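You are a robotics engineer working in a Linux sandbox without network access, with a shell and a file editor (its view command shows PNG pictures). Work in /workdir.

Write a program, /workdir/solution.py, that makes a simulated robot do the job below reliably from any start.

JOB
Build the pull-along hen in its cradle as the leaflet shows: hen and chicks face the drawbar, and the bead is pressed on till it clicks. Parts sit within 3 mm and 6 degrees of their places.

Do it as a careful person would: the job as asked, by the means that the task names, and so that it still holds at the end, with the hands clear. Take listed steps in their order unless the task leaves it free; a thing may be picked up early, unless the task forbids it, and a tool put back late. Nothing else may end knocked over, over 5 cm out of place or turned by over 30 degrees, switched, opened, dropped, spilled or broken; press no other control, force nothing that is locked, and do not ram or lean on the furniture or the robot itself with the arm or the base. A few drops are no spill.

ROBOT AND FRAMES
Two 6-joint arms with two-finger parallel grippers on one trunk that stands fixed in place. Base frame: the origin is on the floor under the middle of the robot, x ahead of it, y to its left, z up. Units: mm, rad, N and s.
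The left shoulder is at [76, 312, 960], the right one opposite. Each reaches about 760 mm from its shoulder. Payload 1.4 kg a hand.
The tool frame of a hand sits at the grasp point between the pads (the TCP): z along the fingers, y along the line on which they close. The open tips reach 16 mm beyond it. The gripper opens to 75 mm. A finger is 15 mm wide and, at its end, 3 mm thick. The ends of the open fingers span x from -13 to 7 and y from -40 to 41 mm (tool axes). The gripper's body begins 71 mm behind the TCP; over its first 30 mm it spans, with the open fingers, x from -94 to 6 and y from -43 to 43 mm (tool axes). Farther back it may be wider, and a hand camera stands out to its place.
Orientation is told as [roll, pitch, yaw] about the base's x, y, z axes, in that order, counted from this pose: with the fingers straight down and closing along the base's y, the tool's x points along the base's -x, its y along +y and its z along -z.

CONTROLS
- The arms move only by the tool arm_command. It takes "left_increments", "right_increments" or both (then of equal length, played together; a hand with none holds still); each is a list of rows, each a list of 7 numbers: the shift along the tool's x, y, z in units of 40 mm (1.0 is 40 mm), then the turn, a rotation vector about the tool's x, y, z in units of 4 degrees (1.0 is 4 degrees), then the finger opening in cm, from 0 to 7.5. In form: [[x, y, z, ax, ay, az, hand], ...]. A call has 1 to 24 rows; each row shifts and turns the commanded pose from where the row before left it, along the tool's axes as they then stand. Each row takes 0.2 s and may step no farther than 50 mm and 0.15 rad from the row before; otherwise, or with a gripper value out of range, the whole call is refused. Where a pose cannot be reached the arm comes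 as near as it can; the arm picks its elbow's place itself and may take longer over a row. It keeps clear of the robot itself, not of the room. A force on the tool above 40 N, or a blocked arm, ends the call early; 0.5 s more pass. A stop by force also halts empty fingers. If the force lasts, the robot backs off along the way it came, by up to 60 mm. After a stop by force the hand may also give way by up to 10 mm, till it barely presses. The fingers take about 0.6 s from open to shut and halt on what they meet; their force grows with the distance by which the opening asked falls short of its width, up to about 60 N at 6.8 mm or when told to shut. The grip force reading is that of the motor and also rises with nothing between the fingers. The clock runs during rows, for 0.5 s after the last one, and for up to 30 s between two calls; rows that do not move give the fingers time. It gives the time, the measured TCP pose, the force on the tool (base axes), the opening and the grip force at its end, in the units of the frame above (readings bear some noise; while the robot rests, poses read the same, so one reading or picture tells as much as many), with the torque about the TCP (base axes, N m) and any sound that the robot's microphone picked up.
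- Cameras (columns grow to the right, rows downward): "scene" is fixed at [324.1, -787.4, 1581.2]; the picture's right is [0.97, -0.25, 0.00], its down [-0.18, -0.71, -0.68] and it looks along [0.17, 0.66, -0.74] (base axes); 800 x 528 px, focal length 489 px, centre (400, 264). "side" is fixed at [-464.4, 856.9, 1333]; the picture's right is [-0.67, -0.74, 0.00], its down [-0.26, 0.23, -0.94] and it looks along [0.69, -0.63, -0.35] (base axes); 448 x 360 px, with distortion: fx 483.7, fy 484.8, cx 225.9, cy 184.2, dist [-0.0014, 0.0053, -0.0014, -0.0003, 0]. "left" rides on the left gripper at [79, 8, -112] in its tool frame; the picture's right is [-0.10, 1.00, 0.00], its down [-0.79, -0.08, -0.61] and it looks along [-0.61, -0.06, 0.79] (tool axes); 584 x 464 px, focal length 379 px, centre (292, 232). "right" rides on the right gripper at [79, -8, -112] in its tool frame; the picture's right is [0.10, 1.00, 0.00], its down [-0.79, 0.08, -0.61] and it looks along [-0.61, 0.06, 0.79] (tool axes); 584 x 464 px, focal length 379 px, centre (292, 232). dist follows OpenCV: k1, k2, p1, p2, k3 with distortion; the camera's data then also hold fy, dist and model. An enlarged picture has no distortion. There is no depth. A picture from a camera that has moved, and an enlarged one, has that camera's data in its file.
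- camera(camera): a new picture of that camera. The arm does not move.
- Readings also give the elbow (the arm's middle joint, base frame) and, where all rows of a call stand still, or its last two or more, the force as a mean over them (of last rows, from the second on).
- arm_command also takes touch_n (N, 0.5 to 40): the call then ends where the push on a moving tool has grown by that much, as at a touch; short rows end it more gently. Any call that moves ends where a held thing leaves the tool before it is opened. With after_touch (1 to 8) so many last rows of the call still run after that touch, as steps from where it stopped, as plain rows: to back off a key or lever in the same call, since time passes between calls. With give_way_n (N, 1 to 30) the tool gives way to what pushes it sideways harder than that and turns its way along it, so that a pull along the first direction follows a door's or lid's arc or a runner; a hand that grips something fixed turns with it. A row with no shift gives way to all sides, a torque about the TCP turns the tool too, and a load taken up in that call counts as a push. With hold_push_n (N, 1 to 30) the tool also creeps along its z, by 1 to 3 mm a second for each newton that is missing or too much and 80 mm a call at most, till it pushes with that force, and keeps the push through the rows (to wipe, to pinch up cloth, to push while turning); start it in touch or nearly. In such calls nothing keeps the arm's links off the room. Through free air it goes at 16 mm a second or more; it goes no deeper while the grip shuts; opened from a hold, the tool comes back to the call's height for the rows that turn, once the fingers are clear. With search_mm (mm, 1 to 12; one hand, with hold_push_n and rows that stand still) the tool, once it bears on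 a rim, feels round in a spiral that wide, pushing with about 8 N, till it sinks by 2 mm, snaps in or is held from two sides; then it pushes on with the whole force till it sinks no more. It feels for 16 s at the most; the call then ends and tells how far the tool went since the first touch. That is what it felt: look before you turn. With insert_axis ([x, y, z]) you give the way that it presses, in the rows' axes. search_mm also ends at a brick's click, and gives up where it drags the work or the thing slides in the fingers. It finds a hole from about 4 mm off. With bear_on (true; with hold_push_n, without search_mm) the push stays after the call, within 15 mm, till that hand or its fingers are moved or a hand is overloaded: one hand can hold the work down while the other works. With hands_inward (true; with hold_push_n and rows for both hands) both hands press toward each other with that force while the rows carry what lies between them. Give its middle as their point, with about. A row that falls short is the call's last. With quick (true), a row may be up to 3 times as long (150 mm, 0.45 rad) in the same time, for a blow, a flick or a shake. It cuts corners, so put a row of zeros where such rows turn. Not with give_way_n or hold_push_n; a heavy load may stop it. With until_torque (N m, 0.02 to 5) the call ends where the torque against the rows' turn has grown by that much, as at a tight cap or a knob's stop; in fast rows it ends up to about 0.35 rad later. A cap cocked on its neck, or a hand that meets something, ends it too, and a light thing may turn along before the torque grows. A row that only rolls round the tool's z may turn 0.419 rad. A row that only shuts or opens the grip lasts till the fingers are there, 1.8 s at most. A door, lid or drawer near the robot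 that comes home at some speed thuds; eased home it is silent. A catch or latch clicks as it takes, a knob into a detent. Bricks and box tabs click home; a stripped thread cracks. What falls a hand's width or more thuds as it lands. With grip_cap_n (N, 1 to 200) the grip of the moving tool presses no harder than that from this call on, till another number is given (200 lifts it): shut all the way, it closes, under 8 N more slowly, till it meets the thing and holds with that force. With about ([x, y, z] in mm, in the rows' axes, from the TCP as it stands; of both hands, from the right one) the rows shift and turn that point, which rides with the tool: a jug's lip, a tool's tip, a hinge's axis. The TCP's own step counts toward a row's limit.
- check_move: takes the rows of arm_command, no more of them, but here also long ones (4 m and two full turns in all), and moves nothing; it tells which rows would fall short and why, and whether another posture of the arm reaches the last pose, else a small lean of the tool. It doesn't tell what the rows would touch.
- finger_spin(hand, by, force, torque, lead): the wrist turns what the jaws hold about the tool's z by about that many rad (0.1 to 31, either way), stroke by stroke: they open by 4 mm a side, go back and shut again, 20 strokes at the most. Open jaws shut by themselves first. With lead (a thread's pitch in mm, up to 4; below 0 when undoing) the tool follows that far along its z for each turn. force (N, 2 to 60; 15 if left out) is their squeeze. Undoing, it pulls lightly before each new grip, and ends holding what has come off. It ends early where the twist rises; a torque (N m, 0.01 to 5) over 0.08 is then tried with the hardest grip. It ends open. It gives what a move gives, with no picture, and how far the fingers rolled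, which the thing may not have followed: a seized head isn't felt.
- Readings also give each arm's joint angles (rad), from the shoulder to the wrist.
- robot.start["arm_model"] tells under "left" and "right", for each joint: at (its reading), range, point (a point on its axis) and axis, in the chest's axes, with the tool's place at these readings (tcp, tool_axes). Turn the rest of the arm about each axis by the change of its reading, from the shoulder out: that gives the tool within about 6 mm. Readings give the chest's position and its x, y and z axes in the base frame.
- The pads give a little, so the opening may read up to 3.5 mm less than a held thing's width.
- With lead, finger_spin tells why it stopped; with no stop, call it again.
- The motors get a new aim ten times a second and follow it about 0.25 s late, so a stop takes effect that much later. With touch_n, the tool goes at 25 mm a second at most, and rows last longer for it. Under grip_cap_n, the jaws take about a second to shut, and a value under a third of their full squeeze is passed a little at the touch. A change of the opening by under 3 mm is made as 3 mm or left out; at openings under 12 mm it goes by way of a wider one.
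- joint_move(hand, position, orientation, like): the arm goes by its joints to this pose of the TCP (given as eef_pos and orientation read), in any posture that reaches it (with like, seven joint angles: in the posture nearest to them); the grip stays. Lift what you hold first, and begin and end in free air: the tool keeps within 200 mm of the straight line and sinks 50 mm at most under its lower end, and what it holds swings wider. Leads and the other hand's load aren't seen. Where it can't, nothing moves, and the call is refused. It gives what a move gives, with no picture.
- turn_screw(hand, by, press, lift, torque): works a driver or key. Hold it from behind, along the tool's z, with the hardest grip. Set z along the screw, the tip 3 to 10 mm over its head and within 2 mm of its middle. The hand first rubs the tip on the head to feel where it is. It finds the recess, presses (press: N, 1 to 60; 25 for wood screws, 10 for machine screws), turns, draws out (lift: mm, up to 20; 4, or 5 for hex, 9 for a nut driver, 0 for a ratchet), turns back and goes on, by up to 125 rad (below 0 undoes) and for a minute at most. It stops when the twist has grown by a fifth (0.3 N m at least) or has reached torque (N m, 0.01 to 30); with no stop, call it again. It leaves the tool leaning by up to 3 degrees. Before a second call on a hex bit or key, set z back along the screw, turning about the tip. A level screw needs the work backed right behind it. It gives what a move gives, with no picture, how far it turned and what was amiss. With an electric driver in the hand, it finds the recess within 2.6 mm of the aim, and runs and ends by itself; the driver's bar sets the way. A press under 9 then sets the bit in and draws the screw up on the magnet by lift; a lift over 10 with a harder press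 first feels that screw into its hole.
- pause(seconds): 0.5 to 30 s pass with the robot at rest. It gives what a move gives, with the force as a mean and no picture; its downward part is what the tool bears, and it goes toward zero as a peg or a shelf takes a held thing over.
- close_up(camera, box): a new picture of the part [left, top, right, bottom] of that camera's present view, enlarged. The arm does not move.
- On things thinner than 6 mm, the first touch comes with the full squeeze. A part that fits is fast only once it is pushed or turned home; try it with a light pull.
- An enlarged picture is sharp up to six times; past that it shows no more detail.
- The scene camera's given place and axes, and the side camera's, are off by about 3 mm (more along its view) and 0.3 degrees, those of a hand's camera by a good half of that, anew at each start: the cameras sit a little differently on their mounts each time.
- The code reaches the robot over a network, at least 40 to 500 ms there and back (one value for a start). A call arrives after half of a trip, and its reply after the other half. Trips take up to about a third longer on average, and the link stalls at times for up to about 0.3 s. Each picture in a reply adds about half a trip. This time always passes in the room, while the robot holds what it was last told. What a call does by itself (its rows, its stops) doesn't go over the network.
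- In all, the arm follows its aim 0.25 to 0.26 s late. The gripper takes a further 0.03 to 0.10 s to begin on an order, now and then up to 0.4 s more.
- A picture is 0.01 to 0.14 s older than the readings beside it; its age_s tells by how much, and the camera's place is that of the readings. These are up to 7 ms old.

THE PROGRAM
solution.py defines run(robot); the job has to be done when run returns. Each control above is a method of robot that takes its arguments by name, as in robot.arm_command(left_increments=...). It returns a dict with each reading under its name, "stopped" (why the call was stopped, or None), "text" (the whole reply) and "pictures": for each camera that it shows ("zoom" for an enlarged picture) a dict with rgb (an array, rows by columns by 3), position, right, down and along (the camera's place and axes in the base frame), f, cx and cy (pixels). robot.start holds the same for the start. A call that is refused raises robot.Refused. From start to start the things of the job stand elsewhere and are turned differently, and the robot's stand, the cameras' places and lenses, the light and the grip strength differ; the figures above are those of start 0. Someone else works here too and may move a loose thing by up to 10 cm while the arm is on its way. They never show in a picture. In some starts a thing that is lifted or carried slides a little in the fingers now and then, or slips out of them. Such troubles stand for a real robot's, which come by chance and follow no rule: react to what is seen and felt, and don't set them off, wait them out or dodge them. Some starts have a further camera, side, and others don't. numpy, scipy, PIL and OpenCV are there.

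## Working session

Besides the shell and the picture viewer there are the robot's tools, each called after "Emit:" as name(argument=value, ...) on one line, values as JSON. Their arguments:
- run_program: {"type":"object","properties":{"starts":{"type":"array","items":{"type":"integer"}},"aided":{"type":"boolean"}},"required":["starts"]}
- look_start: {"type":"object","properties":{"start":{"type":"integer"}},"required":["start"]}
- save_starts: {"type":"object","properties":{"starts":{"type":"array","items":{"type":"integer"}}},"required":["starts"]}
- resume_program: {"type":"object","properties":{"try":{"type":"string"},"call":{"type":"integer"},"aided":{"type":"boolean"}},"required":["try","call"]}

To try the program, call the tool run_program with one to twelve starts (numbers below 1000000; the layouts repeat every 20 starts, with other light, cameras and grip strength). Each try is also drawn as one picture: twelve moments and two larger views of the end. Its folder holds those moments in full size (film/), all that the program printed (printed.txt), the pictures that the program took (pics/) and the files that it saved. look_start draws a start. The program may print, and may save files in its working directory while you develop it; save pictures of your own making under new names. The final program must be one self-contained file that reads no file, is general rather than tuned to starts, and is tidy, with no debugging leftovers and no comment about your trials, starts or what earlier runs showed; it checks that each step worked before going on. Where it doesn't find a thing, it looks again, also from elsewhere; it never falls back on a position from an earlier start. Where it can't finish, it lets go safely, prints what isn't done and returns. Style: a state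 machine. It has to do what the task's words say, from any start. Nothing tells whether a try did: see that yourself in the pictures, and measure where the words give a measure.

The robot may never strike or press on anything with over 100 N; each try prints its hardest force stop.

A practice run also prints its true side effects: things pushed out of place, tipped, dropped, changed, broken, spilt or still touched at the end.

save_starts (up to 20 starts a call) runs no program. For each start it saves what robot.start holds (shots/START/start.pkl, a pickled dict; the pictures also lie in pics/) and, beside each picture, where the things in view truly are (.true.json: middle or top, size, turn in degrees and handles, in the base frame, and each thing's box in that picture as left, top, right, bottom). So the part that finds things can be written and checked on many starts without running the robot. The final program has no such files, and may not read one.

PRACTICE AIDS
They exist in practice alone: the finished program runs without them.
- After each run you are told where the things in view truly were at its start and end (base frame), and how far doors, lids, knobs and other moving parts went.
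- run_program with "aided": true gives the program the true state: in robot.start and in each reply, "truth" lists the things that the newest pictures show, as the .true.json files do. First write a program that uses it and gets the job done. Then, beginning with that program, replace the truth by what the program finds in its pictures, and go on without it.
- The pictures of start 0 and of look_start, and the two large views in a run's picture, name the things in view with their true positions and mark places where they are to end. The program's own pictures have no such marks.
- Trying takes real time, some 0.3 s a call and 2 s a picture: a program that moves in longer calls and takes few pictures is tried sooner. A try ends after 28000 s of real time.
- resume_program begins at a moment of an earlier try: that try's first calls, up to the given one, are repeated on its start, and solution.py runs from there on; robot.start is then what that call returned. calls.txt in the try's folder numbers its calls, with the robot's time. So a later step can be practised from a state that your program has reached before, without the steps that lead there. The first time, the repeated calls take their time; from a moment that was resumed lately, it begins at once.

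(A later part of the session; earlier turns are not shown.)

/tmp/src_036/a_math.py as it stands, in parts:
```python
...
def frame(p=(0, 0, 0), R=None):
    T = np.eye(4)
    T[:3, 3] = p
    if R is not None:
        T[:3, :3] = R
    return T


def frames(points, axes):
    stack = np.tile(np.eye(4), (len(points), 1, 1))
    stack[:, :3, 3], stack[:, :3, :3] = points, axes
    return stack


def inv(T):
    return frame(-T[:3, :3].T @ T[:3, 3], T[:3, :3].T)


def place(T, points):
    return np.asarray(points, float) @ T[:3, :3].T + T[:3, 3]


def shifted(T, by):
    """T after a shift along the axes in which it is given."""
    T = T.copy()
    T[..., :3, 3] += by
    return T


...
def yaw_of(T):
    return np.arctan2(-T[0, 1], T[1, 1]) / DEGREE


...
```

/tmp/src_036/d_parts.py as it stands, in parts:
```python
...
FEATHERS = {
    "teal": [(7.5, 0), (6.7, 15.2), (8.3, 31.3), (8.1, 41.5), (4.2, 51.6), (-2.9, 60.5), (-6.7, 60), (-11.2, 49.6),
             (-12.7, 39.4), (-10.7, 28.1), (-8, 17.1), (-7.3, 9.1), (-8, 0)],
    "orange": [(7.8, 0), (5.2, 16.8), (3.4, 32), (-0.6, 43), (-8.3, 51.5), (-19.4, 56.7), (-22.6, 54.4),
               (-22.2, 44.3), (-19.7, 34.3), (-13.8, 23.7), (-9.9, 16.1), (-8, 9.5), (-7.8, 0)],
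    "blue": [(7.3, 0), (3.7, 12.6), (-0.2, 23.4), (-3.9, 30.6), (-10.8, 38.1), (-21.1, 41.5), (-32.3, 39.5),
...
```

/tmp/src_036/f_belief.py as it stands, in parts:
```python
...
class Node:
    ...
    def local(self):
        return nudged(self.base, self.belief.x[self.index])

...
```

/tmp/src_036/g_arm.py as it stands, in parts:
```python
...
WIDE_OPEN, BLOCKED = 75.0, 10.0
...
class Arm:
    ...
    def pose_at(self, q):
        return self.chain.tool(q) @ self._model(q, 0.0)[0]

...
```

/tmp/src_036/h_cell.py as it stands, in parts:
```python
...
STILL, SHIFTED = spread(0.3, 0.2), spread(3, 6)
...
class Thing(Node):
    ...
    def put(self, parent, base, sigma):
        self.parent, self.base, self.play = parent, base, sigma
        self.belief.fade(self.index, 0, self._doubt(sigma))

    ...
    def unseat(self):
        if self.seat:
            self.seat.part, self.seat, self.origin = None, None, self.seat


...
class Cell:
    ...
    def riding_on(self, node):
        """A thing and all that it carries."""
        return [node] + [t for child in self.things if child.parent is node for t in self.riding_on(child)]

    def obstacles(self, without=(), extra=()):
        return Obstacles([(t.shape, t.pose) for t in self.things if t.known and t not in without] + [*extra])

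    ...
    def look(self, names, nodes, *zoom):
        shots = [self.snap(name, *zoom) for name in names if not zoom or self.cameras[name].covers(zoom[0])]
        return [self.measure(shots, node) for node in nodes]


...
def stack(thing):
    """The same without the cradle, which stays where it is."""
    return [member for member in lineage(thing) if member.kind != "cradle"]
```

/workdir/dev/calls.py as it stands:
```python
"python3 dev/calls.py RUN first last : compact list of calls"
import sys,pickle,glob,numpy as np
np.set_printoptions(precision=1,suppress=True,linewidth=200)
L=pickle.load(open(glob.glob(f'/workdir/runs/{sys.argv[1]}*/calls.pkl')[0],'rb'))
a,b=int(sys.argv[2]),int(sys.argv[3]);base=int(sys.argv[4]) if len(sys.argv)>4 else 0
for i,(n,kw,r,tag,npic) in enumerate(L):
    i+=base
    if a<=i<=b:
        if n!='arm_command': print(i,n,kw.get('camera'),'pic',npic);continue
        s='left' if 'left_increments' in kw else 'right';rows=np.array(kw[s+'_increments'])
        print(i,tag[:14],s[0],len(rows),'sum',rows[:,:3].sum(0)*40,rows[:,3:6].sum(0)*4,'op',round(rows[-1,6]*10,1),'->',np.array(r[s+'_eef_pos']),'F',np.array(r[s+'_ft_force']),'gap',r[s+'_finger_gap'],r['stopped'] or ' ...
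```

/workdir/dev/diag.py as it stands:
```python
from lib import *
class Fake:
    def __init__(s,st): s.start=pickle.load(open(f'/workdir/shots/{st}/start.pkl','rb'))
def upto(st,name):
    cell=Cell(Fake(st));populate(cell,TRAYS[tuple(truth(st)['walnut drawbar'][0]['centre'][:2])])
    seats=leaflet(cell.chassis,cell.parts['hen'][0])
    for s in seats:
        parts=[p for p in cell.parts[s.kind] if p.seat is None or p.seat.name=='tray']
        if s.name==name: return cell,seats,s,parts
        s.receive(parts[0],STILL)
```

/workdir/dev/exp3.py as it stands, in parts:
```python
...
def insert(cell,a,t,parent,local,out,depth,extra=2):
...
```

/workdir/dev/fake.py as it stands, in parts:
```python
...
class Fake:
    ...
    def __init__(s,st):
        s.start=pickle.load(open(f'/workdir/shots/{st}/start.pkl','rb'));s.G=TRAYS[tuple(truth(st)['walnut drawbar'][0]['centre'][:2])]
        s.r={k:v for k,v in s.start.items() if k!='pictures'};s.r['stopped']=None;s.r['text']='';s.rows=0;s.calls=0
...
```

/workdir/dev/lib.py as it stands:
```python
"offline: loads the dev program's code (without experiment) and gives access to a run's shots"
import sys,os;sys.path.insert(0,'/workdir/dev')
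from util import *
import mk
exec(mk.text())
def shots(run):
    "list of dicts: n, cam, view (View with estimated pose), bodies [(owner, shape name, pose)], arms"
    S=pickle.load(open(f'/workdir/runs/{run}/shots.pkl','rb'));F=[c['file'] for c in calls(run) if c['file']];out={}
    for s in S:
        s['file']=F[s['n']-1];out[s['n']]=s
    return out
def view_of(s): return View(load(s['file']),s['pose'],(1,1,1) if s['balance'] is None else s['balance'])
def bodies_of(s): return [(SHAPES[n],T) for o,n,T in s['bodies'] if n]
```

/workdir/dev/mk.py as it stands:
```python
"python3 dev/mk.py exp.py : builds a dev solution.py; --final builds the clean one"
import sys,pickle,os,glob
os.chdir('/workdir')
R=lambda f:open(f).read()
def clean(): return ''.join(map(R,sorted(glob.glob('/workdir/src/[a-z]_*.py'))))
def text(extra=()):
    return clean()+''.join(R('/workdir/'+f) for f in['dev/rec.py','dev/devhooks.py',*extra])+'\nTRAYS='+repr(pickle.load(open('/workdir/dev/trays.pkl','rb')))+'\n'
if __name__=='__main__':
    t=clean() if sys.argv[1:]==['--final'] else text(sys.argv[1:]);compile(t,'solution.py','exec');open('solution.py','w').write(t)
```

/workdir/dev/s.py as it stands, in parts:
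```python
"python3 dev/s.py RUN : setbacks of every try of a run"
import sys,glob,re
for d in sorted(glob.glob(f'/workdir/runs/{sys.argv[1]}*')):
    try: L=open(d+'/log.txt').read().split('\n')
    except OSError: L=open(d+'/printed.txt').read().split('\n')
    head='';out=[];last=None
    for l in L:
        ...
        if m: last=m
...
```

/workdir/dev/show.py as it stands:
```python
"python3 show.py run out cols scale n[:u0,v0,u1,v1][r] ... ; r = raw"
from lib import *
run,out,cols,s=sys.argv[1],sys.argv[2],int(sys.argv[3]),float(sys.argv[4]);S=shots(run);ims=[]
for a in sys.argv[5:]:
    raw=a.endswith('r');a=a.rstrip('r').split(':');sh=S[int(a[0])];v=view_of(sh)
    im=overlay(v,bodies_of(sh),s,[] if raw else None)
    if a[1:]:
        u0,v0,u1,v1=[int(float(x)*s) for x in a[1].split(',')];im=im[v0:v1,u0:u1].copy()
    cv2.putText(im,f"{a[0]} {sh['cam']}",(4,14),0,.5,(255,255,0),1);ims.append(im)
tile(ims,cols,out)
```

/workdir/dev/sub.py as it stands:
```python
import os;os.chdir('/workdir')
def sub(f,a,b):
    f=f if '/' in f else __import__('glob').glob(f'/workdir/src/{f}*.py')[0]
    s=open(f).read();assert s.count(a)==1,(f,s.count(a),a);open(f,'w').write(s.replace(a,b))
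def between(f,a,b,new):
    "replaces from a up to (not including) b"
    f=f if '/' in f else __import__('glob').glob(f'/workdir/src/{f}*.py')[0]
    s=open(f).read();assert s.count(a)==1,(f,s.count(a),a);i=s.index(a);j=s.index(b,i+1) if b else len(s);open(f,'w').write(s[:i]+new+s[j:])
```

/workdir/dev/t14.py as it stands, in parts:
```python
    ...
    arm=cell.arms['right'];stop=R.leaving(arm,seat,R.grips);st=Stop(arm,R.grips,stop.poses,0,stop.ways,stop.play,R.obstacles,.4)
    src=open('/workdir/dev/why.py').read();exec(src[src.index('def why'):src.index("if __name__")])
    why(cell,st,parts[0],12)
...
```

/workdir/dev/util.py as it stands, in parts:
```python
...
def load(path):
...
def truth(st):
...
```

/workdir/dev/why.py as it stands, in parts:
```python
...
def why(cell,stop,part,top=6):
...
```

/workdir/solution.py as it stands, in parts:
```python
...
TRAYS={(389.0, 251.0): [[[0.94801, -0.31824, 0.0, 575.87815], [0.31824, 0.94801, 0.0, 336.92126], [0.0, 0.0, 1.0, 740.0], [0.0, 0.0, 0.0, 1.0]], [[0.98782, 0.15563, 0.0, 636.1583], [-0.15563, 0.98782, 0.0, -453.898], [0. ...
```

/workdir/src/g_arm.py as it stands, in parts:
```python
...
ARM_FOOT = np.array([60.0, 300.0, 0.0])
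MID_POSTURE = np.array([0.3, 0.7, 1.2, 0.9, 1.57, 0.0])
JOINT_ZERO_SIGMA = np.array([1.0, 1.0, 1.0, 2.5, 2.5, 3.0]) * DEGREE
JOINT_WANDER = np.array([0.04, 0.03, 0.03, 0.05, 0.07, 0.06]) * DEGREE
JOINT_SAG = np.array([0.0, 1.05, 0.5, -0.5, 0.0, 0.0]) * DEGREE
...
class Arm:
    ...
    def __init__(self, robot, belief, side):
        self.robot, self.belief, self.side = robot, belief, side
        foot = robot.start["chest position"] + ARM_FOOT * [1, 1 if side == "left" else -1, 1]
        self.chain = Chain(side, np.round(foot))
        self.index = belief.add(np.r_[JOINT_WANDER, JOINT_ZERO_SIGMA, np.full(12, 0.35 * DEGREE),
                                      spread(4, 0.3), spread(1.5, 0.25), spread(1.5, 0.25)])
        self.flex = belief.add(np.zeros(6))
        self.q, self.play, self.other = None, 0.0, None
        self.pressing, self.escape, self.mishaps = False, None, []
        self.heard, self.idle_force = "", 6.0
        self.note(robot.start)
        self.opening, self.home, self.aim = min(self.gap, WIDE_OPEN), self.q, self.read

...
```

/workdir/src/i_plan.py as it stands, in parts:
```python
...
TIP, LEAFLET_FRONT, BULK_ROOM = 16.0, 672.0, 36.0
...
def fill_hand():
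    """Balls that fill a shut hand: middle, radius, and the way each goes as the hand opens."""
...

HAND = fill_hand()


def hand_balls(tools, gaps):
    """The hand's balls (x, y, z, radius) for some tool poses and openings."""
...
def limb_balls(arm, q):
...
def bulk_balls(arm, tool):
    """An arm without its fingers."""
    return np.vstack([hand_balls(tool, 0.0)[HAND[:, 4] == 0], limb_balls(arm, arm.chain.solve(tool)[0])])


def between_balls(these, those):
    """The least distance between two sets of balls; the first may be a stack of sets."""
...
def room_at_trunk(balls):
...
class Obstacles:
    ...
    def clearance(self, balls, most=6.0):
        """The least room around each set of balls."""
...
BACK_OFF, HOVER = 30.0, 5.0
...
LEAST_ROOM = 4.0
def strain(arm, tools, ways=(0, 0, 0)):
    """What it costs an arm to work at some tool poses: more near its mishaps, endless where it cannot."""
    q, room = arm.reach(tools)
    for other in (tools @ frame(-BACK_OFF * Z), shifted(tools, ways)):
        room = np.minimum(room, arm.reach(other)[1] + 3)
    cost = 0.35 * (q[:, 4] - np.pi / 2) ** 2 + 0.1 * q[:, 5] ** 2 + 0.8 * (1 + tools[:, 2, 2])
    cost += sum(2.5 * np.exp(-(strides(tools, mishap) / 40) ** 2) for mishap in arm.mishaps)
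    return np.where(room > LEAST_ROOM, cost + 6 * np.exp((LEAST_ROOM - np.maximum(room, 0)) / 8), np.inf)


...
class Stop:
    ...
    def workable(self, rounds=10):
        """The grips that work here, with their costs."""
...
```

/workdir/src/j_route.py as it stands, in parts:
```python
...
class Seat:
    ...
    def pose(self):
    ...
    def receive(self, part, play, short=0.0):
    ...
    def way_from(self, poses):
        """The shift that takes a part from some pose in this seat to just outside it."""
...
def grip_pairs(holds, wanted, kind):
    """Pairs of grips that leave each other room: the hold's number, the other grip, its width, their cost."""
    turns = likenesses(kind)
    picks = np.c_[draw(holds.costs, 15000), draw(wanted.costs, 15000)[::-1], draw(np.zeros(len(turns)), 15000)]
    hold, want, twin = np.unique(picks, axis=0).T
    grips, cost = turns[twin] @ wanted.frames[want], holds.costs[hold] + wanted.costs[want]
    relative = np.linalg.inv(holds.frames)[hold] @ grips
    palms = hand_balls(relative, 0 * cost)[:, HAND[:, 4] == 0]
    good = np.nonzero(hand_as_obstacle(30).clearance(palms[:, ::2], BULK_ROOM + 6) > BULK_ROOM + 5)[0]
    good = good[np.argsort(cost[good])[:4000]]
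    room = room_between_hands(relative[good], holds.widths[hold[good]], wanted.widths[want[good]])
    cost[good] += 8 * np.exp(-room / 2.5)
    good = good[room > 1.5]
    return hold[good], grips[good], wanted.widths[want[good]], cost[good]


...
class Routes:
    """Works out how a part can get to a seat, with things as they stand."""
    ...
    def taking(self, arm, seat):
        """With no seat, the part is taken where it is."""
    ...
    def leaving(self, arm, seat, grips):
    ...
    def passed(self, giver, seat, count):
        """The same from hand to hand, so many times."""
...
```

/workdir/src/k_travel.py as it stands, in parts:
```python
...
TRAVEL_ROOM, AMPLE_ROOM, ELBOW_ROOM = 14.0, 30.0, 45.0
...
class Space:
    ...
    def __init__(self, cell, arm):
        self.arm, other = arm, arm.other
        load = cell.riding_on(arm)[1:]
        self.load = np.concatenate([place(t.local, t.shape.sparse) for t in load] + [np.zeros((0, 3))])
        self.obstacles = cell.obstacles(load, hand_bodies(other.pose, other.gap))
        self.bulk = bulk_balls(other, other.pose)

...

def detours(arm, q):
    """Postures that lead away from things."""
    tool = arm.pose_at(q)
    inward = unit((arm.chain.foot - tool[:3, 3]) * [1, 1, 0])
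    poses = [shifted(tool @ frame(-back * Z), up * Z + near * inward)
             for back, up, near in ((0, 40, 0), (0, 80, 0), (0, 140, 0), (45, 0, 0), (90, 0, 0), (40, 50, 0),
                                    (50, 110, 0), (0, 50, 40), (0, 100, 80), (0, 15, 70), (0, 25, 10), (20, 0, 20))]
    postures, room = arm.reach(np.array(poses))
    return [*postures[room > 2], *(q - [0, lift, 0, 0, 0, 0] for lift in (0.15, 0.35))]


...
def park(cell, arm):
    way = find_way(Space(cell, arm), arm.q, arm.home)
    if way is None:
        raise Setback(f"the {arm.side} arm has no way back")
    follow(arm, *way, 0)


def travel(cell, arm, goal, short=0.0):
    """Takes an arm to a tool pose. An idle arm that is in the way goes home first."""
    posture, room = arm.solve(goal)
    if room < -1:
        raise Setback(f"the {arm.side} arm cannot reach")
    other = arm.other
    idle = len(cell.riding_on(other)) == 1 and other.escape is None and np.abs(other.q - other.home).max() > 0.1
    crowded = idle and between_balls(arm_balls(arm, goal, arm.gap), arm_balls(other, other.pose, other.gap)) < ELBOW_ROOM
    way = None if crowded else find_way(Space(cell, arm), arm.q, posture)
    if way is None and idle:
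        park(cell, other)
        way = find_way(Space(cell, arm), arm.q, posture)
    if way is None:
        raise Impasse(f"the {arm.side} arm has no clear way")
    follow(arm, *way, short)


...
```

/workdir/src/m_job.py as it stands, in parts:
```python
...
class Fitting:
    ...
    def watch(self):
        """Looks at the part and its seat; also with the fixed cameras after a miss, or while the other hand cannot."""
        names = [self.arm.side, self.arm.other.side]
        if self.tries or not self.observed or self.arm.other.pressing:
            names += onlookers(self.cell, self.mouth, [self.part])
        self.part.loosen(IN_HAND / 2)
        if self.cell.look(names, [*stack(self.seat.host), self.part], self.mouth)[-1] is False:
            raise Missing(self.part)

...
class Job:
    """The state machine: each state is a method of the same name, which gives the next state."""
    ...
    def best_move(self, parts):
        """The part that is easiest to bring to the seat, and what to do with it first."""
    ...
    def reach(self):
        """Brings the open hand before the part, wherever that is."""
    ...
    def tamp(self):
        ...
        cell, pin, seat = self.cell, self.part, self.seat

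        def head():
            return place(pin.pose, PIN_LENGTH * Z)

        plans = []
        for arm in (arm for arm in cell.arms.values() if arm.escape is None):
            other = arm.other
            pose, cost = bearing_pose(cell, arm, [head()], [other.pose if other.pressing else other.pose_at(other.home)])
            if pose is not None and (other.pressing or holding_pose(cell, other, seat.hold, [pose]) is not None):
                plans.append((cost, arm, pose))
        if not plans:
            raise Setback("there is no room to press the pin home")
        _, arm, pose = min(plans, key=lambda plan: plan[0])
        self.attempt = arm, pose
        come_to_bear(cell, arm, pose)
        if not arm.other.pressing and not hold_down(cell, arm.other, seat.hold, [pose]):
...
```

```bash
cd /workdir/dev; sed -n 40,60p fake.py | cut -c1-260; cat > plantest.py <<'EOF'
"python3 plantest.py FIRST_SEAT LAST_SEAT starts... : routes only; starts>=20 get arm errors"
from lib import *
class Fake:
    def __init__(s,st): s.start=pickle.load(open(f'/workdir/shots/{st}/start.pkl','rb'))
V='-v' in sys.argv
for st in [int(a) for a in sys.argv[3:] if a[0]!='-']:
    job=Job(Fake(st));cell=job.cell;G=TRAYS[tuple(truth(st)['walnut drawbar'][0]['centre'][:2])];T0=time.time();line=[];rng=np.random.default_rng(st)
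    T=dict(cradle=frame([550.2,-100.1,796.7]),tray1=np.array(G[0]),tray2=np.array(G[1]),bar=np.array(G[2]),bead=frame([*G[3],740]))
    for t in cell.things:
        if t.parent is None: t.put(None,T[t.kind],STILL);t.found=True
    if st>=20:
        for a in cell.arms.values(): cell.belief.x[a.index]=rng.normal(0,.8,len(a.index))*np.sqrt(np.diag(cell.belief.P)[a.index])
    on=False
    for seat in job.seats:
        on|=seat.name==sys.argv[1];job.seat=seat;parts=[p for p in cell.things if p.kind==seat.kind and p.seat not in job.seats];word='';c0=None;part=parts[0]
        for step in range(8*on):
            t=time.time();p,m=job.best_move(parts);
            if p is None: word+='!!';break
            c0=c0 or m.cost;part=p;parts=[p];a=m.arm
            if m.grip is not None:
                Tt=p.pose@m.grip if m.meeting is None else m.meeting@p.local@m.grip;what='take' if m.meeting is None else 'pass'
                word+=a.side[0].upper();a.gap=m.width-1.5;p.unseat();p.put(a,inv(m.grip),STILL)
            else:
                Tt=m.seat.pose@m.pose@inv(p.local);sh=np.linalg.norm(m.pose[:3,3]);what=f'put short {sh:.0f} room {a.reach(Tt)[1]:.0f} {a.reach(shifted(Tt,m.seat.way_from(m.seat.pose@m.pose)))[1]:.0f}'
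                word+='p' if m.seat is not seat else '.' if sh<2 else f'({sh:.0f})';m.seat.receive(p,STILL)
            if V: print(f'{seat.name:16s} {a.side:5s} {what} cost {m.cost:4.1f} w {a.gap+1.5:4.1f} at',Tt[:3,3].round(),'dir',Tt[:3,2].round(2),f'{time.time()-t:.1f}s')
            if seat.part: break
        if not seat.part: part.unseat();seat.receive(part,STILL)
        if on: line.append(f'{word}{c0 or 0:.0f}')
        if seat.name==sys.argv[2]: break
    print(st,' '.join(line),f'{time.time()-T0:.0f}s',flush=True)
EOF
(python3 plantest.py "right wing" "teal feather" 24 26 -v &  python3 plantest.py "right wing" "teal feather" 29 39 21 22 23 > /tmp/p2.txt; wait; cat /tmp/p2.txt)
```

```text
def noisy(job,seed):
    rng=np.random.default_rng(seed);b=job.cell.belief
    for a in job.cell.arms.values(): b.x[a.index]=.8*rng.normal(0,np.sqrt(np.diag(b.P))[a.index])
    def look(s,n,nodes,*z):
        for t in nodes:
            if getattr(t,'holder',None) and not (job.fitting and job.fitting.arm.escape is not None):
                big=rng.random()<.06;d=rng.normal(0,spread([2,0,2],[0,7,0]) if big else spread([.3,.1,.3],[.2,.5,.2]))
                if big: print('   SLIDE',six(d))
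                t.base=nudged(PINCH_POINT,d)@inv(PINCH_POINT)@t.base
        return [True]*len(nodes)
    Cell.look=look
    def check(self,_c=Job.__dict__.get('plain_check',Job.check)):
        p=self.part
        if rng.random()<(.25 if p.kind in PRESSED_BY else .06) and p.seat is p.seat.whole:
            print('   SPOIL',p.kind);p.seat.receive(p,SEATED,4)
        return _c(self)
    Job.plain_check=Job.__dict__.get('plain_check',Job.check);Job.check=check
if __name__=="__main__":
  FROM=os.environ.get('FROM');DEV['until']=os.environ.get('UNTIL');DEV['stop']=int(os.environ.get('STOP',0))
  for st in sys.argv[1:]:
    f=Fake(int(st)%20);JOB=Job(Recorder(f));t=time.time()
right wing       right take cost 19.7 w  9.8 at [ 485. -473.  782.] dir [ 0. -0. -1.] 8.6s
right wing       left  pass cost 18.5 w 38.1 at [ 380. -124.  836.] dir [ 0.62 -0.42 -0.66] 3.1s
right wing       left  put short 8 room 21 9 cost  9.4 w 38.1 at [577. -12. 845.] dir [ 0.05 -0.96 -0.26] 0.3s
left wing        right take cost 16.3 w  9.8 at [ 500. -503.  780.] dir [ 0.34 -0.66 -0.67] 4.2s
left wing        left  pass cost 14.1 w 38.1 at [416.  21. 848.] dir [-0.27 -0.78 -0.56] 3.0s
left wing        left  put short 0 room 25 25 cost  2.6 w 38.1 at [520. -22. 842.] dir [ 1. -0. -0.] 0.2s
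blue feather     right take cost  5.4 w 29.9 at [ 575. -499.  801.] dir [ 0.5   0.41 -0.77] 1.1s
blue feather     right put short 0 room 102 94 cost  0.4 w 29.9 at [543. -98. 914.] dir [ 0.63  0.13 -0.77] 0.0s
orange feather   right take cost 17.6 w  9.8 at [ 544. -424.  808.] dir [ 0.37 -0.72 -0.59] 4.9s
orange feather   left  pass cost 17.3 w 15.7 at [ 414. -106.  870.] dir [ 0.33 -0.67 -0.67] 2.6s
orange feather   right pass cost  8.5 w  9.9 at [ 421. -175.  846.] dir [ 0.19  0.79 -0.58] 0.3s
orange feather   right put short 0 room 33 26 cost  1.3 w  9.9 at [550. -80. 920.] dir [ 0.    0.84 -0.54] 0.0s
teal feather     right take cost 19.1 w  9.9 at [ 509. -358.  812.] dir [ 0.02 -0.05 -1.  ] 4.9s
teal feather     left  pass cost 18.9 w 16.5 at [409. 144. 826.] dir [-0.18 -0.63 -0.75] 2.4s
teal feather     right pass cost  9.9 w  9.9 at [ 427. -155.  860.] dir [ 0.19  0.46 -0.87] 0.2s
teal feather     right put short 0 room 21 14 cost  3.3 w  9.9 at [550. -51. 921.] dir [ 0.    0.78 -0.63] 0.0s
24 RL(8)20 RL.16 R.5 RLR.18 RLR.19 36s
right wing       right take cost 36.2 w  9.8 at [ 563. -467.  785.] dir [ 0.   -0.16 -0.99] 19.2s
right wing       left  pass cost 34.5 w  9.8 at [376.  37. 838.] dir [ 0.37 -0.84 -0.39] 8.1s
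right wing       right pass cost 26.0 w  9.8 at [ 435. -157.  838.] dir [-0.03  0.7  -0.71] 4.7s
right wing       left  pass cost 18.2 w 38.1 at [ 385. -131.  843.] dir [ 0.68 -0.53 -0.5 ] 3.0s
right wing       left  put short 8 room 23 12 cost  8.9 w 38.1 at [577. -12. 845.] dir [ 0.05 -0.96 -0.26] 0.3s
left wing        right take cost 14.1 w  9.8 at [ 564. -526.  783.] dir [ 0.01 -0.54 -0.84] 3.4s
left wing        left  pass cost 12.4 w 38.1 at [464. 108. 829.] dir [-0.26 -0.6  -0.75] 2.4s
left wing        left  put short 0 room 24 22 cost  2.7 w 38.1 at [520. -22. 842.] dir [ 1. -0. -0.] 0.3s
blue feather     right take cost  9.1 w 28.0 at [ 631. -553.  800.] dir [ 0.7   0.2  -0.68] 0.1s
blue feather     right put short 0 room 130 122 cost  0.4 w 28.0 at [542. -99. 913.] dir [ 0.71  0.18 -0.68] 0.0s
orange feather   right take cost 18.8 w 20.9 at [ 632. -480.  809.] dir [ 0.7   0.27 -0.66] 2.5s
orange feather   left  pass cost 16.8 w  9.9 at [447. 115. 815.] dir [-0.29 -0.52 -0.8 ] 2.0s
orange feather   right pass cost  9.0 w  9.9 at [453.   7. 850.] dir [ 0.54  0.81 -0.2 ] 0.3s
orange feather   right put short 0 room 25 18 cost  1.7 w  9.9 at [550. -79. 921.] dir [ 0.    0.81 -0.59] 0.0s
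teal feather     right take cost 20.5 w 21.0 at [ 631. -401.  805.] dir [ 0.59  0.01 -0.81] 2.6s
teal feather     left  pass cost 19.1 w 16.0 at [462.  86. 822.] dir [-0.25 -0.58 -0.77] 2.0s
teal feather     right pass cost 10.9 w  9.9 at [382.  91. 867.] dir [ 0.46  0.78 -0.42] 0.3s
teal feather     right put short 0 room 22 16 cost  4.0 w  9.9 at [550. -51. 921.] dir [ 0.    0.81 -0.59] 0.1s
26 RLRL(8)36 RL.14 R.9 RLR.19 RLR.20 51s
29 RL(8)19 RL.14 R.2 RLR.17 RLR.19 36s
39 RLRL(8)36 RL.17 !!0 RLR.18 RLR.21 52s
21 RL(8)20 RL.14 R.2 RLR.18 RLR.20 27s
22 RL(8)20 RL.14 R.2 R.18 RLR.20 25s
23 RL(8)20 RL.14 R.2 RLR.18 RLR.19 26s
```

```bash
cd /workdir/dev; cat > t18.py <<'EOF'
from lib import *
np.set_printoptions(precision=2,suppress=True,linewidth=200)
src=open('/workdir/dev/why.py').read();exec(src[src.index('def why'):src.index("if __name__")])
class Fake:
    def __init__(s,st): s.start=pickle.load(open(f'/workdir/shots/{st}/start.pkl','rb'))
def upto(st,name):
    job=Job(Fake(st));cell=job.cell;G=TRAYS[tuple(truth(st)['walnut drawbar'][0]['centre'][:2])]
    T=dict(cradle=frame([550.2,-100.1,796.7]),tray1=np.array(G[0]),tray2=np.array(G[1]),bar=np.array(G[2]),bead=frame([*G[3],740]))
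    for t in cell.things:
        if t.parent is None: t.put(None,T[t.kind],STILL);t.found=True
    for seat in job.seats:
        job.seat=seat;p=next(p for p in cell.things if p.kind==seat.kind and p.seat not in job.seats)
        if seat.name==name: return job,seat,p
        p.unseat();seat.receive(p,STILL)
if __name__=='__main__':
  for st in sys.argv[2:]:
    job,seat,p=upto(int(st),sys.argv[1]);cell=job.cell;R=Routes(cell,p,.4);L,Rr=cell.arms['left'],cell.arms['right']
    print(st,p.pose[:3,3],'yaw',yaw_of(p.pose))
    h=R.taking(Rr,None).workable();pad=(h.frames@[0,0,8,1])[:,:3]
    for key in sorted({(round(w),round(z/8)*8) for w,z in zip(h.widths,pad[:,2])}):
        m=np.array([(round(w),round(z/8)*8)==key for w,z in zip(h.widths,pad[:,2])]);k=np.argmin(h.costs+99*~m);print('  take',key,m.sum(),h.costs[k].round(1),'dir',h.frames[k,:3,2],'x',h.frames[k,:3,0])
    w=R.leaving(L,seat,R.grips).workable();print('  leave left',len(w.costs),np.sort(w.costs)[:4])
    if len(w.costs):
        hold,g,wd,c=grip_pairs(h,w,p.kind);print('  pairs',len(c),np.sort(c)[:4])
    for n in(1,2,3): print('  passed',n,R.passed(Rr,seat,n).cost)
EOF
python3 t18.py "teal feather" 4 6
```

```text
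4 [ 509.8  -358.65  761.9 ] yaw 27.553142866028367
  take (10, 8) 11 3.6 dir [ 0.   -0.63 -0.78] x [ 0.    0.78 -0.63]
  take (10, 16) 26 1.5 dir [ 0. -0. -1.] x [ 0.  1. -0.]
  take (10, 24) 47 0.5 dir [ 0.   -0.05 -1.  ] x [ 0.    1.   -0.05]
  take (10, 32) 28 1.1 dir [ 0.   -0.1  -0.99] x [ 0.    0.99 -0.1 ]
  take (10, 40) 36 0.2 dir [ 0.   -0.1  -0.99] x [ 0.    0.99 -0.1 ]
  take (10, 48) 45 0.8 dir [ 0.   -0.1  -0.99] x [ 0.    0.99 -0.1 ]
  take (19, 16) 25 1.3 dir [ 0.  0. -1.] x [-1.  0.  0.]
  take (20, 16) 20 1.8 dir [ 0.1   0.   -0.99] x [-0.99  0.   -0.1 ]
  take (21, 40) 55 1.2 dir [ 0.1   0.   -0.99] x [-0.99  0.   -0.1 ]
  take (21, 48) 19 2.0 dir [ 0.16  0.   -0.99] x [-0.99  0.   -0.16]
  leave left 14 [1.2  1.31 1.71 1.75]
  pairs 0 []
  passed 1 inf
  passed 2 19.96038882514552
  passed 3 31.659104867331546
6 [ 636.58 -398.24  761.9 ] yaw 1.1918425216606496
  take (19, 16) 4 2.6 dir [ 0.45  0.   -0.89] x [-0.89  0.   -0.45]
  take (20, 16) 10 1.9 dir [ 0.54  0.   -0.84] x [-0.84  0.   -0.54]
  take (21, 40) 24 1.3 dir [ 0.59  0.   -0.81] x [-0.81  0.   -0.59]
  take (21, 48) 8 2.1 dir [ 0.59  0.   -0.81] x [-0.81  0.   -0.59]
  leave left 14 [1.2  1.31 1.71 1.75]
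  pairs 0 []
  passed 1 inf
  passed 2 20.37591273553118
  passed 3 inf
```

```bash
cd /workdir; dev/v 036_start9 960 1011 "fit|meas" | tail -32 | cut -c1-150; dev/v 036_start9 1040 1130 | grep -v "^= [rg]" | head -24
```

```text
= enter 965 p309
 advance F 0 -> [2.7 2.2 16.9 0.5 -0.1 0.2] read [3.3 -1.2 6.3]
 watch [3.5 0.3 16.6 0 0.1 0.4] hold [0.5 -2.8 0 -0.6 0 -1.0] ch [-0.2 0.3 0]
= line_up 976 p313
 watch [0.1 -0.5 18.8 -0.2 0 0.4] hold [0.5 -2.7 -0.1 -0.5 -0.1 -0.5] ch [-0.2 0.3 0]
= enter 981 p317
 advance F 0 -> [1.0 1.5 14.8 0.6 -0.8 0] read [-7.6 -2.3 -0.1]
 watch [3.8 0.9 14.4 0.3 -1.1 0] hold [0.6 -1.9 0.2 -0.6 -0.1 -0.6] ch [-0.3 0.4 0]
= line_up 992 p321
 watch [2.6 0.2 18.3 -0.4 -0.4 -0.9] hold [1. -1.3 0.1 -1.1 -0.2 -1.3] ch [-0.3 0.3 0]
= enter 998 p325
 advance F 0 -> [0.9 3.2 15.6 0.6 -0.7 0.2] read [7.8 1.5 3.4]
 watch [2.1 0.8 14.5 0.7 -1.1 0.1] hold [0.8 -1.9 0.3 -0.9 -0.1 -1.1] ch [-0.1 0.3 0]
= line_up 1006 p329
 watch [2.6 -0.9 15.6 -0.3 -0.1 -3.5] hold [3.2 -1.3 -0.2 -1.2 -1.0 -4.5] ch [-0.2 0.3 0]
= route 1011 p333
 -> teal feather right cost 11.4 put teal feather [0 0 0 0 0 -2.5]
= approach 1011 p333
 watch [6.0 -1.3 14.5 -0.2 0 -3.6] hold [0.3 -0.6 0.3 0.2 -0.3 -0.2] ch [-0.8 0 -0.6]
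 -> teal feather left cost 24.9 grip w 9.9 dir [0.6 0.4 0.6] MEET
 in hand [-0.4 -0.2 0.5 -0.7 -0.2 0.4] gap 9.6 width 9.9
 -> teal feather right cost 17.7 grip w 9.9 dir [-0.2 0.5 -0.8] MEET
 in hand [0 -0.1 0 -0.2 -1.9 0.3] gap 9.2 width 9.9
 -> teal feather right cost 11.0 put teal feather [0 0 0 0 0 0]
= approach 1077 p353
 watch [1.0 -1.3 40.6 2.6 -2. -0.3] hold [-0.1 0.2 -0.6 2.1 0 0] ch [-1.0 -0.6 -0.5]
= line_up 1083 p354
 watch [4.1 -1.4 18. 0.4 -0.1 0] hold [-0.1 0.3 -0.3 2.3 0.1 0.1] ch [-2.1 -0.9 -0.4]
= enter 1085 p356
 advance F 0 -> [-1.1 1.4 10.2 0.1 0 0.3] read [6.8 1.6 0.8]
 watch [-0.1 -0.3 9.0 -0.2 0.1 0] hold [-0.1 -0.3 -0.1 2.2 0.1 0.1] ch [-1.1 -0.9 -0.3]
= push 1091 p358
 advance F 1.5 -> [0.3 -0.6 6.5 -0.4 -0.3 -0.2] read [-3.6 -0.1 -0.3]
 advance F 1.5 -> [-0.2 -1.0 -0.2 -0.2 0.1 0] read [-8.4 -0.9 -0.3]
 watch [0.3 -0.3 -0.7 0 -0.1 0.1] hold [-0.1 -0.2 0 2.1 0.1 0.1] ch [-0.6 -1.1 -0.1]
= check 1097 p360
 judge teal feather left right GOOD [0 -0.2 -0.4 0.1 -0.3 -0.8]
= choose 1099 p362
 -> comb right cost 6.1 grip w 37.8 dir [0.7 0 -0.6]
 in hand [-0.5 0.7 -0.2 0 -0.3 -0.1] gap 36.6 width 37.8
 -> comb right cost 0.7 put comb [0 0 0 0 0 0]
= approach 1116 p365
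 watch [3.1 -9.8 23.3 2.3 -3.2 -1.2] hold [-8.5 0.6 1.5 0 -1.7 0] ch [-1. -0.9 0]
```

```bash
cd /workdir/dev; python3 show.py 036_start9 /tmp/a.png 2 1 328 329 330 331; echo
```

```text
(no output)
```

View /tmp/a.png

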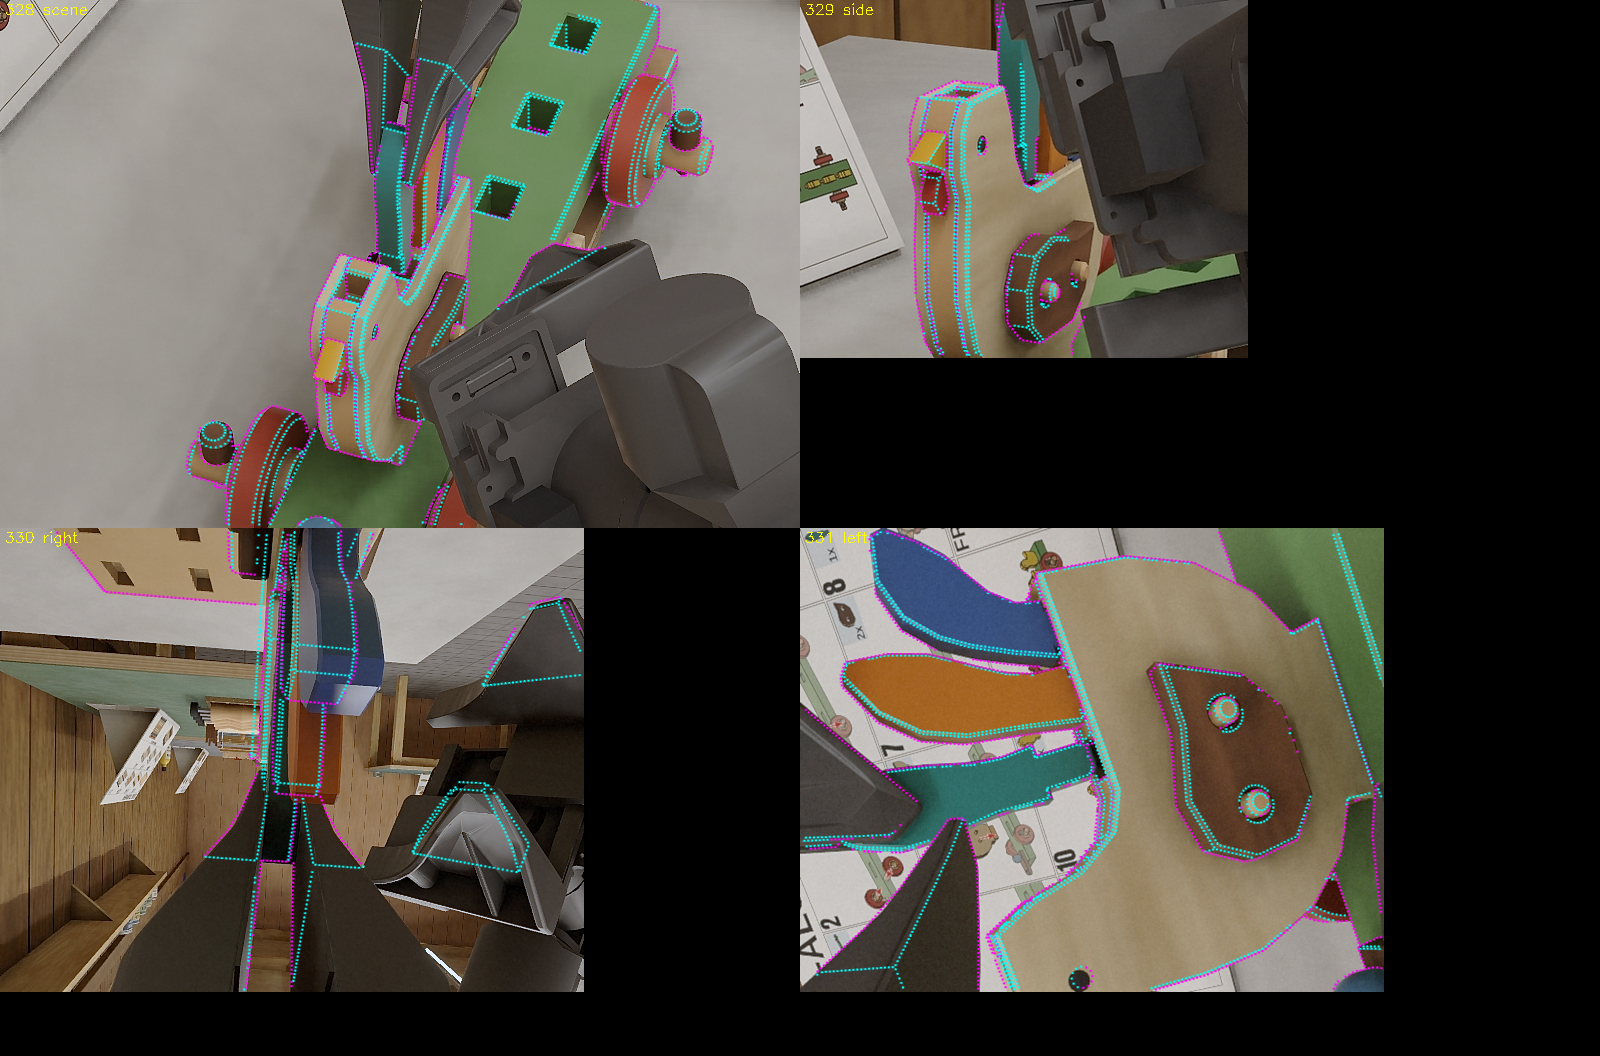

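```bash
cd /workdir; python3 - <<'EOF'
import sys;sys.path.insert(0,'dev')
from sub import *
sub('i_plan','''    for other in (tools @ frame(-BACK_OFF * Z), shifted(tools, ways)):
        room = np.minimum(room, arm.reach(other)[1] + 3)
''','''    room = np.min([room, arm.reach(tools @ frame(-BACK_OFF * Z))[1] + 3, arm.reach(shifted(tools, ways))[1]], 0)
''')
sub('i_plan','cost + 6 * np.exp((LEAST_ROOM - np.maximum(room, 0)) / 8)','cost + 10 * np.exp((LEAST_ROOM - np.maximum(room, 0)) / 5.5)')
sub('m_','''        if self.cell.look(names, [*stack(self.seat.host), self.part], self.mouth)[-1] is False:''',
'''        marks = [thing for thing in self.cell.riding_on(self.seat.host) if thing.kind in FEATHERS and self.part.kind in FEATHERS]
        if self.cell.look(names, [*stack(self.seat.host), *marks, self.part], self.mouth)[-1] is False:''')
sub('g_','MID_POSTURE = np.array([0.3, 0.7, 1.2, 0.9, 1.57, 0.0])\n','MID_POSTURE = np.array([0.3, 0.7, 1.2, 0.9, 1.57, 0.0])\nPARKED = np.array([-0.6, 0.08, 1.68, 1.38, 1.58, -0.6])\n')
sub('g_','self.opening, self.home, self.aim = min(self.gap, WIDE_OPEN), self.q, self.read','self.opening, self.aim = min(self.gap, WIDE_OPEN), self.read')
sub('k_','arm.q, arm.home)','arm.q, PARKED)')
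sub('k_','other.q - other.home','other.q - PARKED')
sub('k_','goes home first','is parked first')
sub('m_','other.pose_at(other.home)','other.pose_at(PARKED)')
between('k_','        self.bulk = bulk_balls(other, other.pose)','def detours','''        self.other_hand, self.other_limbs = hand_balls(other.pose, other.gap), limb_balls(other, other.q)

    def room(self, postures):
        """The tool's pose and the least clearance in each posture. The arms' bulky parts need more."""
        tools = np.array([self.arm.pose_at(q) for q in postures])
        hand, limbs = hand_balls(tools, np.full(len(tools), self.arm.gap)), np.array([limb_balls(self.arm, q) for q in postures])
        laden = np.concatenate([hand, [np.c_[place(T, self.load), np.ones(len(self.load))] for T in tools]], 1)
        balls = np.concatenate([laden, limbs], 1)
        bulky = np.min([between_balls(balls, self.other_limbs), between_balls(limbs, self.other_hand),
                        between_balls(hand[:, PALM], self.other_hand[PALM])], 0)
        return tools, np.min([self.obstacles.clearance(balls, AMPLE_ROOM), between_balls(laden, self.other_hand[PALM]),
                              bulky - BULK_ROOM + TRAVEL_ROOM, room_at_trunk(laden)], 0)


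''')
sub('i_plan','HAND = fill_hand()\n','HAND = fill_hand()\nPALM = HAND[:, 4] == 0\n')
EOF
sed -i 's/\[HAND\[:, 4\] == 0\]/[PALM]/; s/\[:, HAND\[:, 4\] == 0\]/[:, PALM]/' src/*.py; grep -n "home\b" src/*.py | grep "\.home"; grep -n "HAND\[:, 4\]" src/*.py; cat src/l_search.py; sed -n 95,134p src/i_find.py; python3 dev/s.py 036_start11;
```

```text
src/i_plan.py:32:PALM = HAND[:, 4] == 0
src/i_plan.py:37:    local = HAND[:, :3] + np.multiply.outer(np.asarray(gaps) / 2, np.outer(HAND[:, 4], Y))


# ---------------------------------------------------------------- searching

# For each hand: a point for its camera to aim at, from how far, and the hand's pitch and yaw.
OVERVIEWS = [
    ("left", (450, 200, 780), 310, 0, -30), ("left", (580, 220, 780), 290, 10, 0),
    ("left", (550, -20, 800), 300, 15, -35), ("right", (540, -470, 790), 310, 10, 0),
    ("right", (540, -470, 790), 300, 20, 50), ("right", (550, -120, 800), 300, 15, 25),
]


class Missing(Setback):
    """A thing is not where it was."""

    def __init__(self, thing):
        super().__init__(f"the {thing.kind} is not where it was")
        self.thing = thing


def overviews(cell):
    """Takes the hands' cameras over the table, and gives their pictures."""
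    for side, point, distance, pitch, yaw in OVERVIEWS:
        arm, mount = cell.arms[side], cell.cameras[side].local
        axes = turn(Z, yaw) @ turn(Y, -pitch) @ HAND_DOWN
        if len(cell.riding_on(arm)) == 1:
            travel(cell, arm, frame(point - axes @ place(mount, distance * Z), axes))
            yield cell.snap(side)


def searching_shots(cell, near):
    """Pictures in which a lost thing may show: first around a point, then of the whole table."""
    idle = [arm for arm in cell.arms.values() if len(cell.riding_on(arm)) == 1]
    if near is not None:
        yield from (cell.snap(side) for side in cell.arms if cell.cameras[side].covers(near))
        yield cell.snap("scene", near, 170)
        for arm in sorted(idle, key=lambda arm: np.linalg.norm(arm.chain.foot - near)):
            if post_observer(cell, arm, near, [], [X, Y], (280, 400)):
                yield cell.snap(arm.side)
    for arm in idle:
        park(cell, arm)
    yield from (cell.snap("scene", np.array([530.0, y, TABLE]), 230) for y in (-440, -100, 240))
    yield from overviews(cell)


def grounds(cell, thing):
    """Where a thing may have come to rest: its poses there, and the region."""
    if thing.kind in FIXTURES:
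        yield [frame(thing.base[2, 3] * Z)], WHOLE_TABLE
        return
    ways = rests(thing.kind)[:None if thing.handled else 1]
    yield [shifted(rest, TABLE * Z) for rest in ways], WHOLE_TABLE
    for top in cell.things:
        if top.kind in FIXTURES[1:] and top.known:
            corners = place(top.pose, top.shape.points)
            level = top.pose[2, 3] if top is cell.chassis else corners[:, 2].max()
            yield [shifted(rest, level * Z) for rest in ways], np.array([corners.min(0)[:2], corners.max(0)[:2]])


def search_for(cell, thing, near, seats):
    """Looks for a thing, also in some seats, until it is found or every view has been tried."""
    for shot in searching_shots(cell, near):
        for seat in seats:
            thing.found = True
            seat.receive(thing, IN_SLOT)
            if cell.measure([shot], thing):
                return True
            thing.unseat()
        thing.found = False
        if any(find(cell, shot, thing, poses, region) for poses, region in grounds(cell, thing)):
            return True
    return False
            break
        gaps = [apart(other @ nearest_likeness(thing.kind, inv(other) @ pose), pose) for other in chosen]
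        if all(mm > 20 or degrees > 35 for mm, degrees in gaps):
            chosen.append(pose)
    return chosen


def lookalikes(thing, seen, poses):
    """The ways to rest in which a thing takes up much the same place as it was seen to."""
    middle = thing.shape.middle
    turned = [frame(R=turn(Z, yaw_of(seen) + more)) @ pose
              for pose in poses for more in range(0, 360, 30 if thing.kind == "bead" and abs(pose[2, 2]) < 0.5 else 180)]
    return [shifted(pose, (place(seen, middle) - place(pose, middle)) * [1, 1, 0]) for pose in turned]


def find(cell, shot, thing, poses, region=WHOLE_TABLE, slack=spread(4, [2, 2, 5])):
    """Looks for a lost thing all over a region of one picture, and checks each guess in an enlarged one."""

    def fit_at(pose, close_up):
        thing.found = True
        thing.put(None, pose, np.zeros(6))
        fit = cell.fit(close_up, thing, slack, blind=True)
        thing.found = False
        return fit

    def merit(fit):
        return (fit.count >= 2 * FEWEST_EDGES and min(fit.support, fit.sureness) > 0.68) * (fit.support + 2 * fit.detail)

    for guess in guesses(cell, shot, thing, poses, region):
        close_up = cell.snap(shot[0].name, place(guess, thing.shape.middle), thing.shape.radius + 30)
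        fit = fit_at(guess, close_up)
        if fit.support > 0.3:
            fit = max((fit_at(pose, close_up) for pose in lookalikes(thing, fit.pose, poses)), key=merit)
        if merit(fit):
            level = fit.start[2, 2] > 0.99 and (thing.kind in FIXTURES or fit.start[2, 3] < TABLE + 1)
            thing.found = True
            thing.put(None, fit.start, on_table(40, 20) if level else spread(15, 8))
            cell.belief.learn(relative_rows(thing, shot[0], fit.start), fit.information, fit.pull, PICTURE_FLOOR)
            break
    return thing.found
036_start11 The hen is built. calls 1154 pics 383 cpu 270
  603/p184 [hen] GRASP: the right arm was stopped: stopped in row 6 (right hand): the held thing left the tool; the commanded p
  617/p187 [hen] GRASP: the right arm was stopped: stopped in row 5 (right hand): the held thing left the tool; the commanded p
```

```bash
cd /workdir; dev/v 036_start11 585 660 | cut -c1-200 | head -40; python3 dev/calls.py 036_start11 598 606 | cut -c1-260; python3 dev/calls.py 036_start11 614 620 | cut -c1-200; tail -c 2600 runs/036_start11/printed.txt | head -c 300; ls runs/036_start11
```

```text
= push 587 p179
 advance F 1.5 -> [0 0.5 0.7 0 0 0] read [5.2 -1.3 4.4]
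 advance F 1.5 -> [0.2 0.2 0.5 0 0.1 0.1] read [0.5 -0.3 3.2]
 advance F 3 -> [0.5 0.3 0.3 0 0 0] read [-4.9 3. 3.8]
 SAID heard: snap
 advance F 5 -> [0.7 0.2 -0.3 -0.1 0 0.2] read [3.7 -1.3 8.7]
 watch [0 0 0 -0.1 0.1 0.3] hold [0.3 -0.2 -0.4 0.3 0.8 0] ch [0.7 0.1 0]
= release 593 p181
= check 596 p181
 judge bead left right GOOD [0 0 0.1 0.1 0.2 0]
= choose 598 p183
 -> hen right cost 3.5 grip w 33.0 dir [0.7 -0.1 -0.7]
= reach 598 p183
= grasp 603 p184
GRASP: the right arm was stopped: stopped in row 6 (right hand): the held thing left the tool; the commanded pose is now the measured one
= recover 611 p185
= search 611 p185
= choose 612 p186
 -> hen right cost 5.7 grip w 33.0 dir [0.8 -0.1 -0.5]
= reach 612 p186
= grasp 617 p187
GRASP: the right arm was stopped: stopped in row 5 (right hand): the held thing left the tool; the commanded pose is now the measured one
= recover 626 p188
= search 626 p188
= choose 627 p189
 -> hen right cost 6.7 grip w 53.4 dir [0.6 -0.1 -0.7]
= reach 627 p189
= grasp 632 p190
 in hand [-3.3 1.9 -1.9 4.3 3.2 -4.0] gap 50.8 width 53.4
= route 642 p192
 -> hen right cost 2.2 put hen [0 0 0 0 0 0]
= approach 642 p192
 watch [17.0 -4.9 30.2 3.1 -2.5 -1.7] hold [1.1 0.4 0 0.2 -0.7 0] ch [0.6 0.1 0]
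= line_up 648 p193
 watch [0.2 0.1 20.8 0.1 0 0] hold [0.5 0.1 -0.6 0.2 -0.7 -0.1] ch [0.6 0.2 0]
= enter 650 p194
 advance F 0 -> [3.9 -1.6 14.4 -0.2 -0.8 -0.1] read [5.4 4.6 3.8]
 watch [0.7 -1.3 14.9 -0.1 0.9 0] hold [-2.4 0.4 -0.5 0.3 0.9 -0.1] ch [0.6 0.3 0]
= line_up 659 p195
 watch [-1.1 -0.8 21.8 0.4 1.0 -0.1] hold [-3.7 0.5 -0.7 0.6 2.0 0] ch [0.3 0.4 0]
598 close_up right pic 183
599 reach hen r 1 sum [0. 0. 0.] [0. 0. 0.] op 43.0 -> [584.8 -74.8 911.2] F [-4.7 -0.8 -0.2] gap 43.2 
600 reach hen r 24 sum [ 231.  -159.1 -221.1] [49.5 39.1 90.3] op 43.0 -> [ 575.3 -444.   918.4] F [ 6.  -1.2  0.1] gap 43.2 
601 reach hen r 5 sum [ 29.8 -39.2  10.1] [ 7.9  0.6 11.8] op 43.0 -> [ 562.9 -483.6  895.9] F [ 0.3 -0.1  1.5] gap 43.2 
602 camera right pic 184
603 reach hen r 3 sum [38.3  0.8 35.9] [-0.1 -0.1 -0.3] op 43.0 -> [ 563.9 -485.5  843.3] F [ 0.  -0.2  0.9] gap 43.2 
604 grasp hen r 3 sum [-2.8  2.1  8.1] [-0.1 -0.5 -0.2] op 43.0 -> [ 570.4 -483.9  839.1] F [-5.7  1.8  0.9] gap 43.2 
605 camera right pic 185
606 grasp hen r 3 sum [0.  0.  9.8] [ 0.1 -0.2  0.1] op 43.0 -> [ 577.6 -485.5  831.4] F [-4.3  1.6  1.7] gap 43.2 
614 reach hen r 1 sum [0. 0. 0.] [0. 0. 0.] op 43.0 -> [ 583.3 -488.   929.3] F [ 4.5 -1.8  0. ] gap 42.5 
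615 reach hen r 4 sum [55.9  2.2 20.7] [ 0.2 -7.2  0.5] op 43.0 -> [ 563.3 -485.7  873.9] F [ 2.  -0.7  1.3] gap 42.5 
616 camera right pic 187
617 reach hen r 3 sum [33.3  2.2 15.1] [ 0.3 -5.3 -0. ] op 43.0 -> [ 559.1 -482.4  837.2] F [0.3 0.3 1.6] gap 42.5 
618 grasp hen r 3 sum [-1.5 -1.7  7.2] [ 0.1 -0.1 -0.1] op 43.0 -> [ 562.6 -485.6  834.5] F [-3.6  1.7  1.1] gap 42.5 
619 camera right pic 188
620 grasp hen r 3 sum [-0.3  2.6 10.5] [ 0.  -0.1 -0.1] op 43.0 -> [ 572.4 -485.6  830. ] F [-2.6  0.3  2. ] gap 42.5 
calls.pkl
calls.txt
ck
film
film.png
log.txt
pics
printed.txt
shots.pkl
solution.py
```

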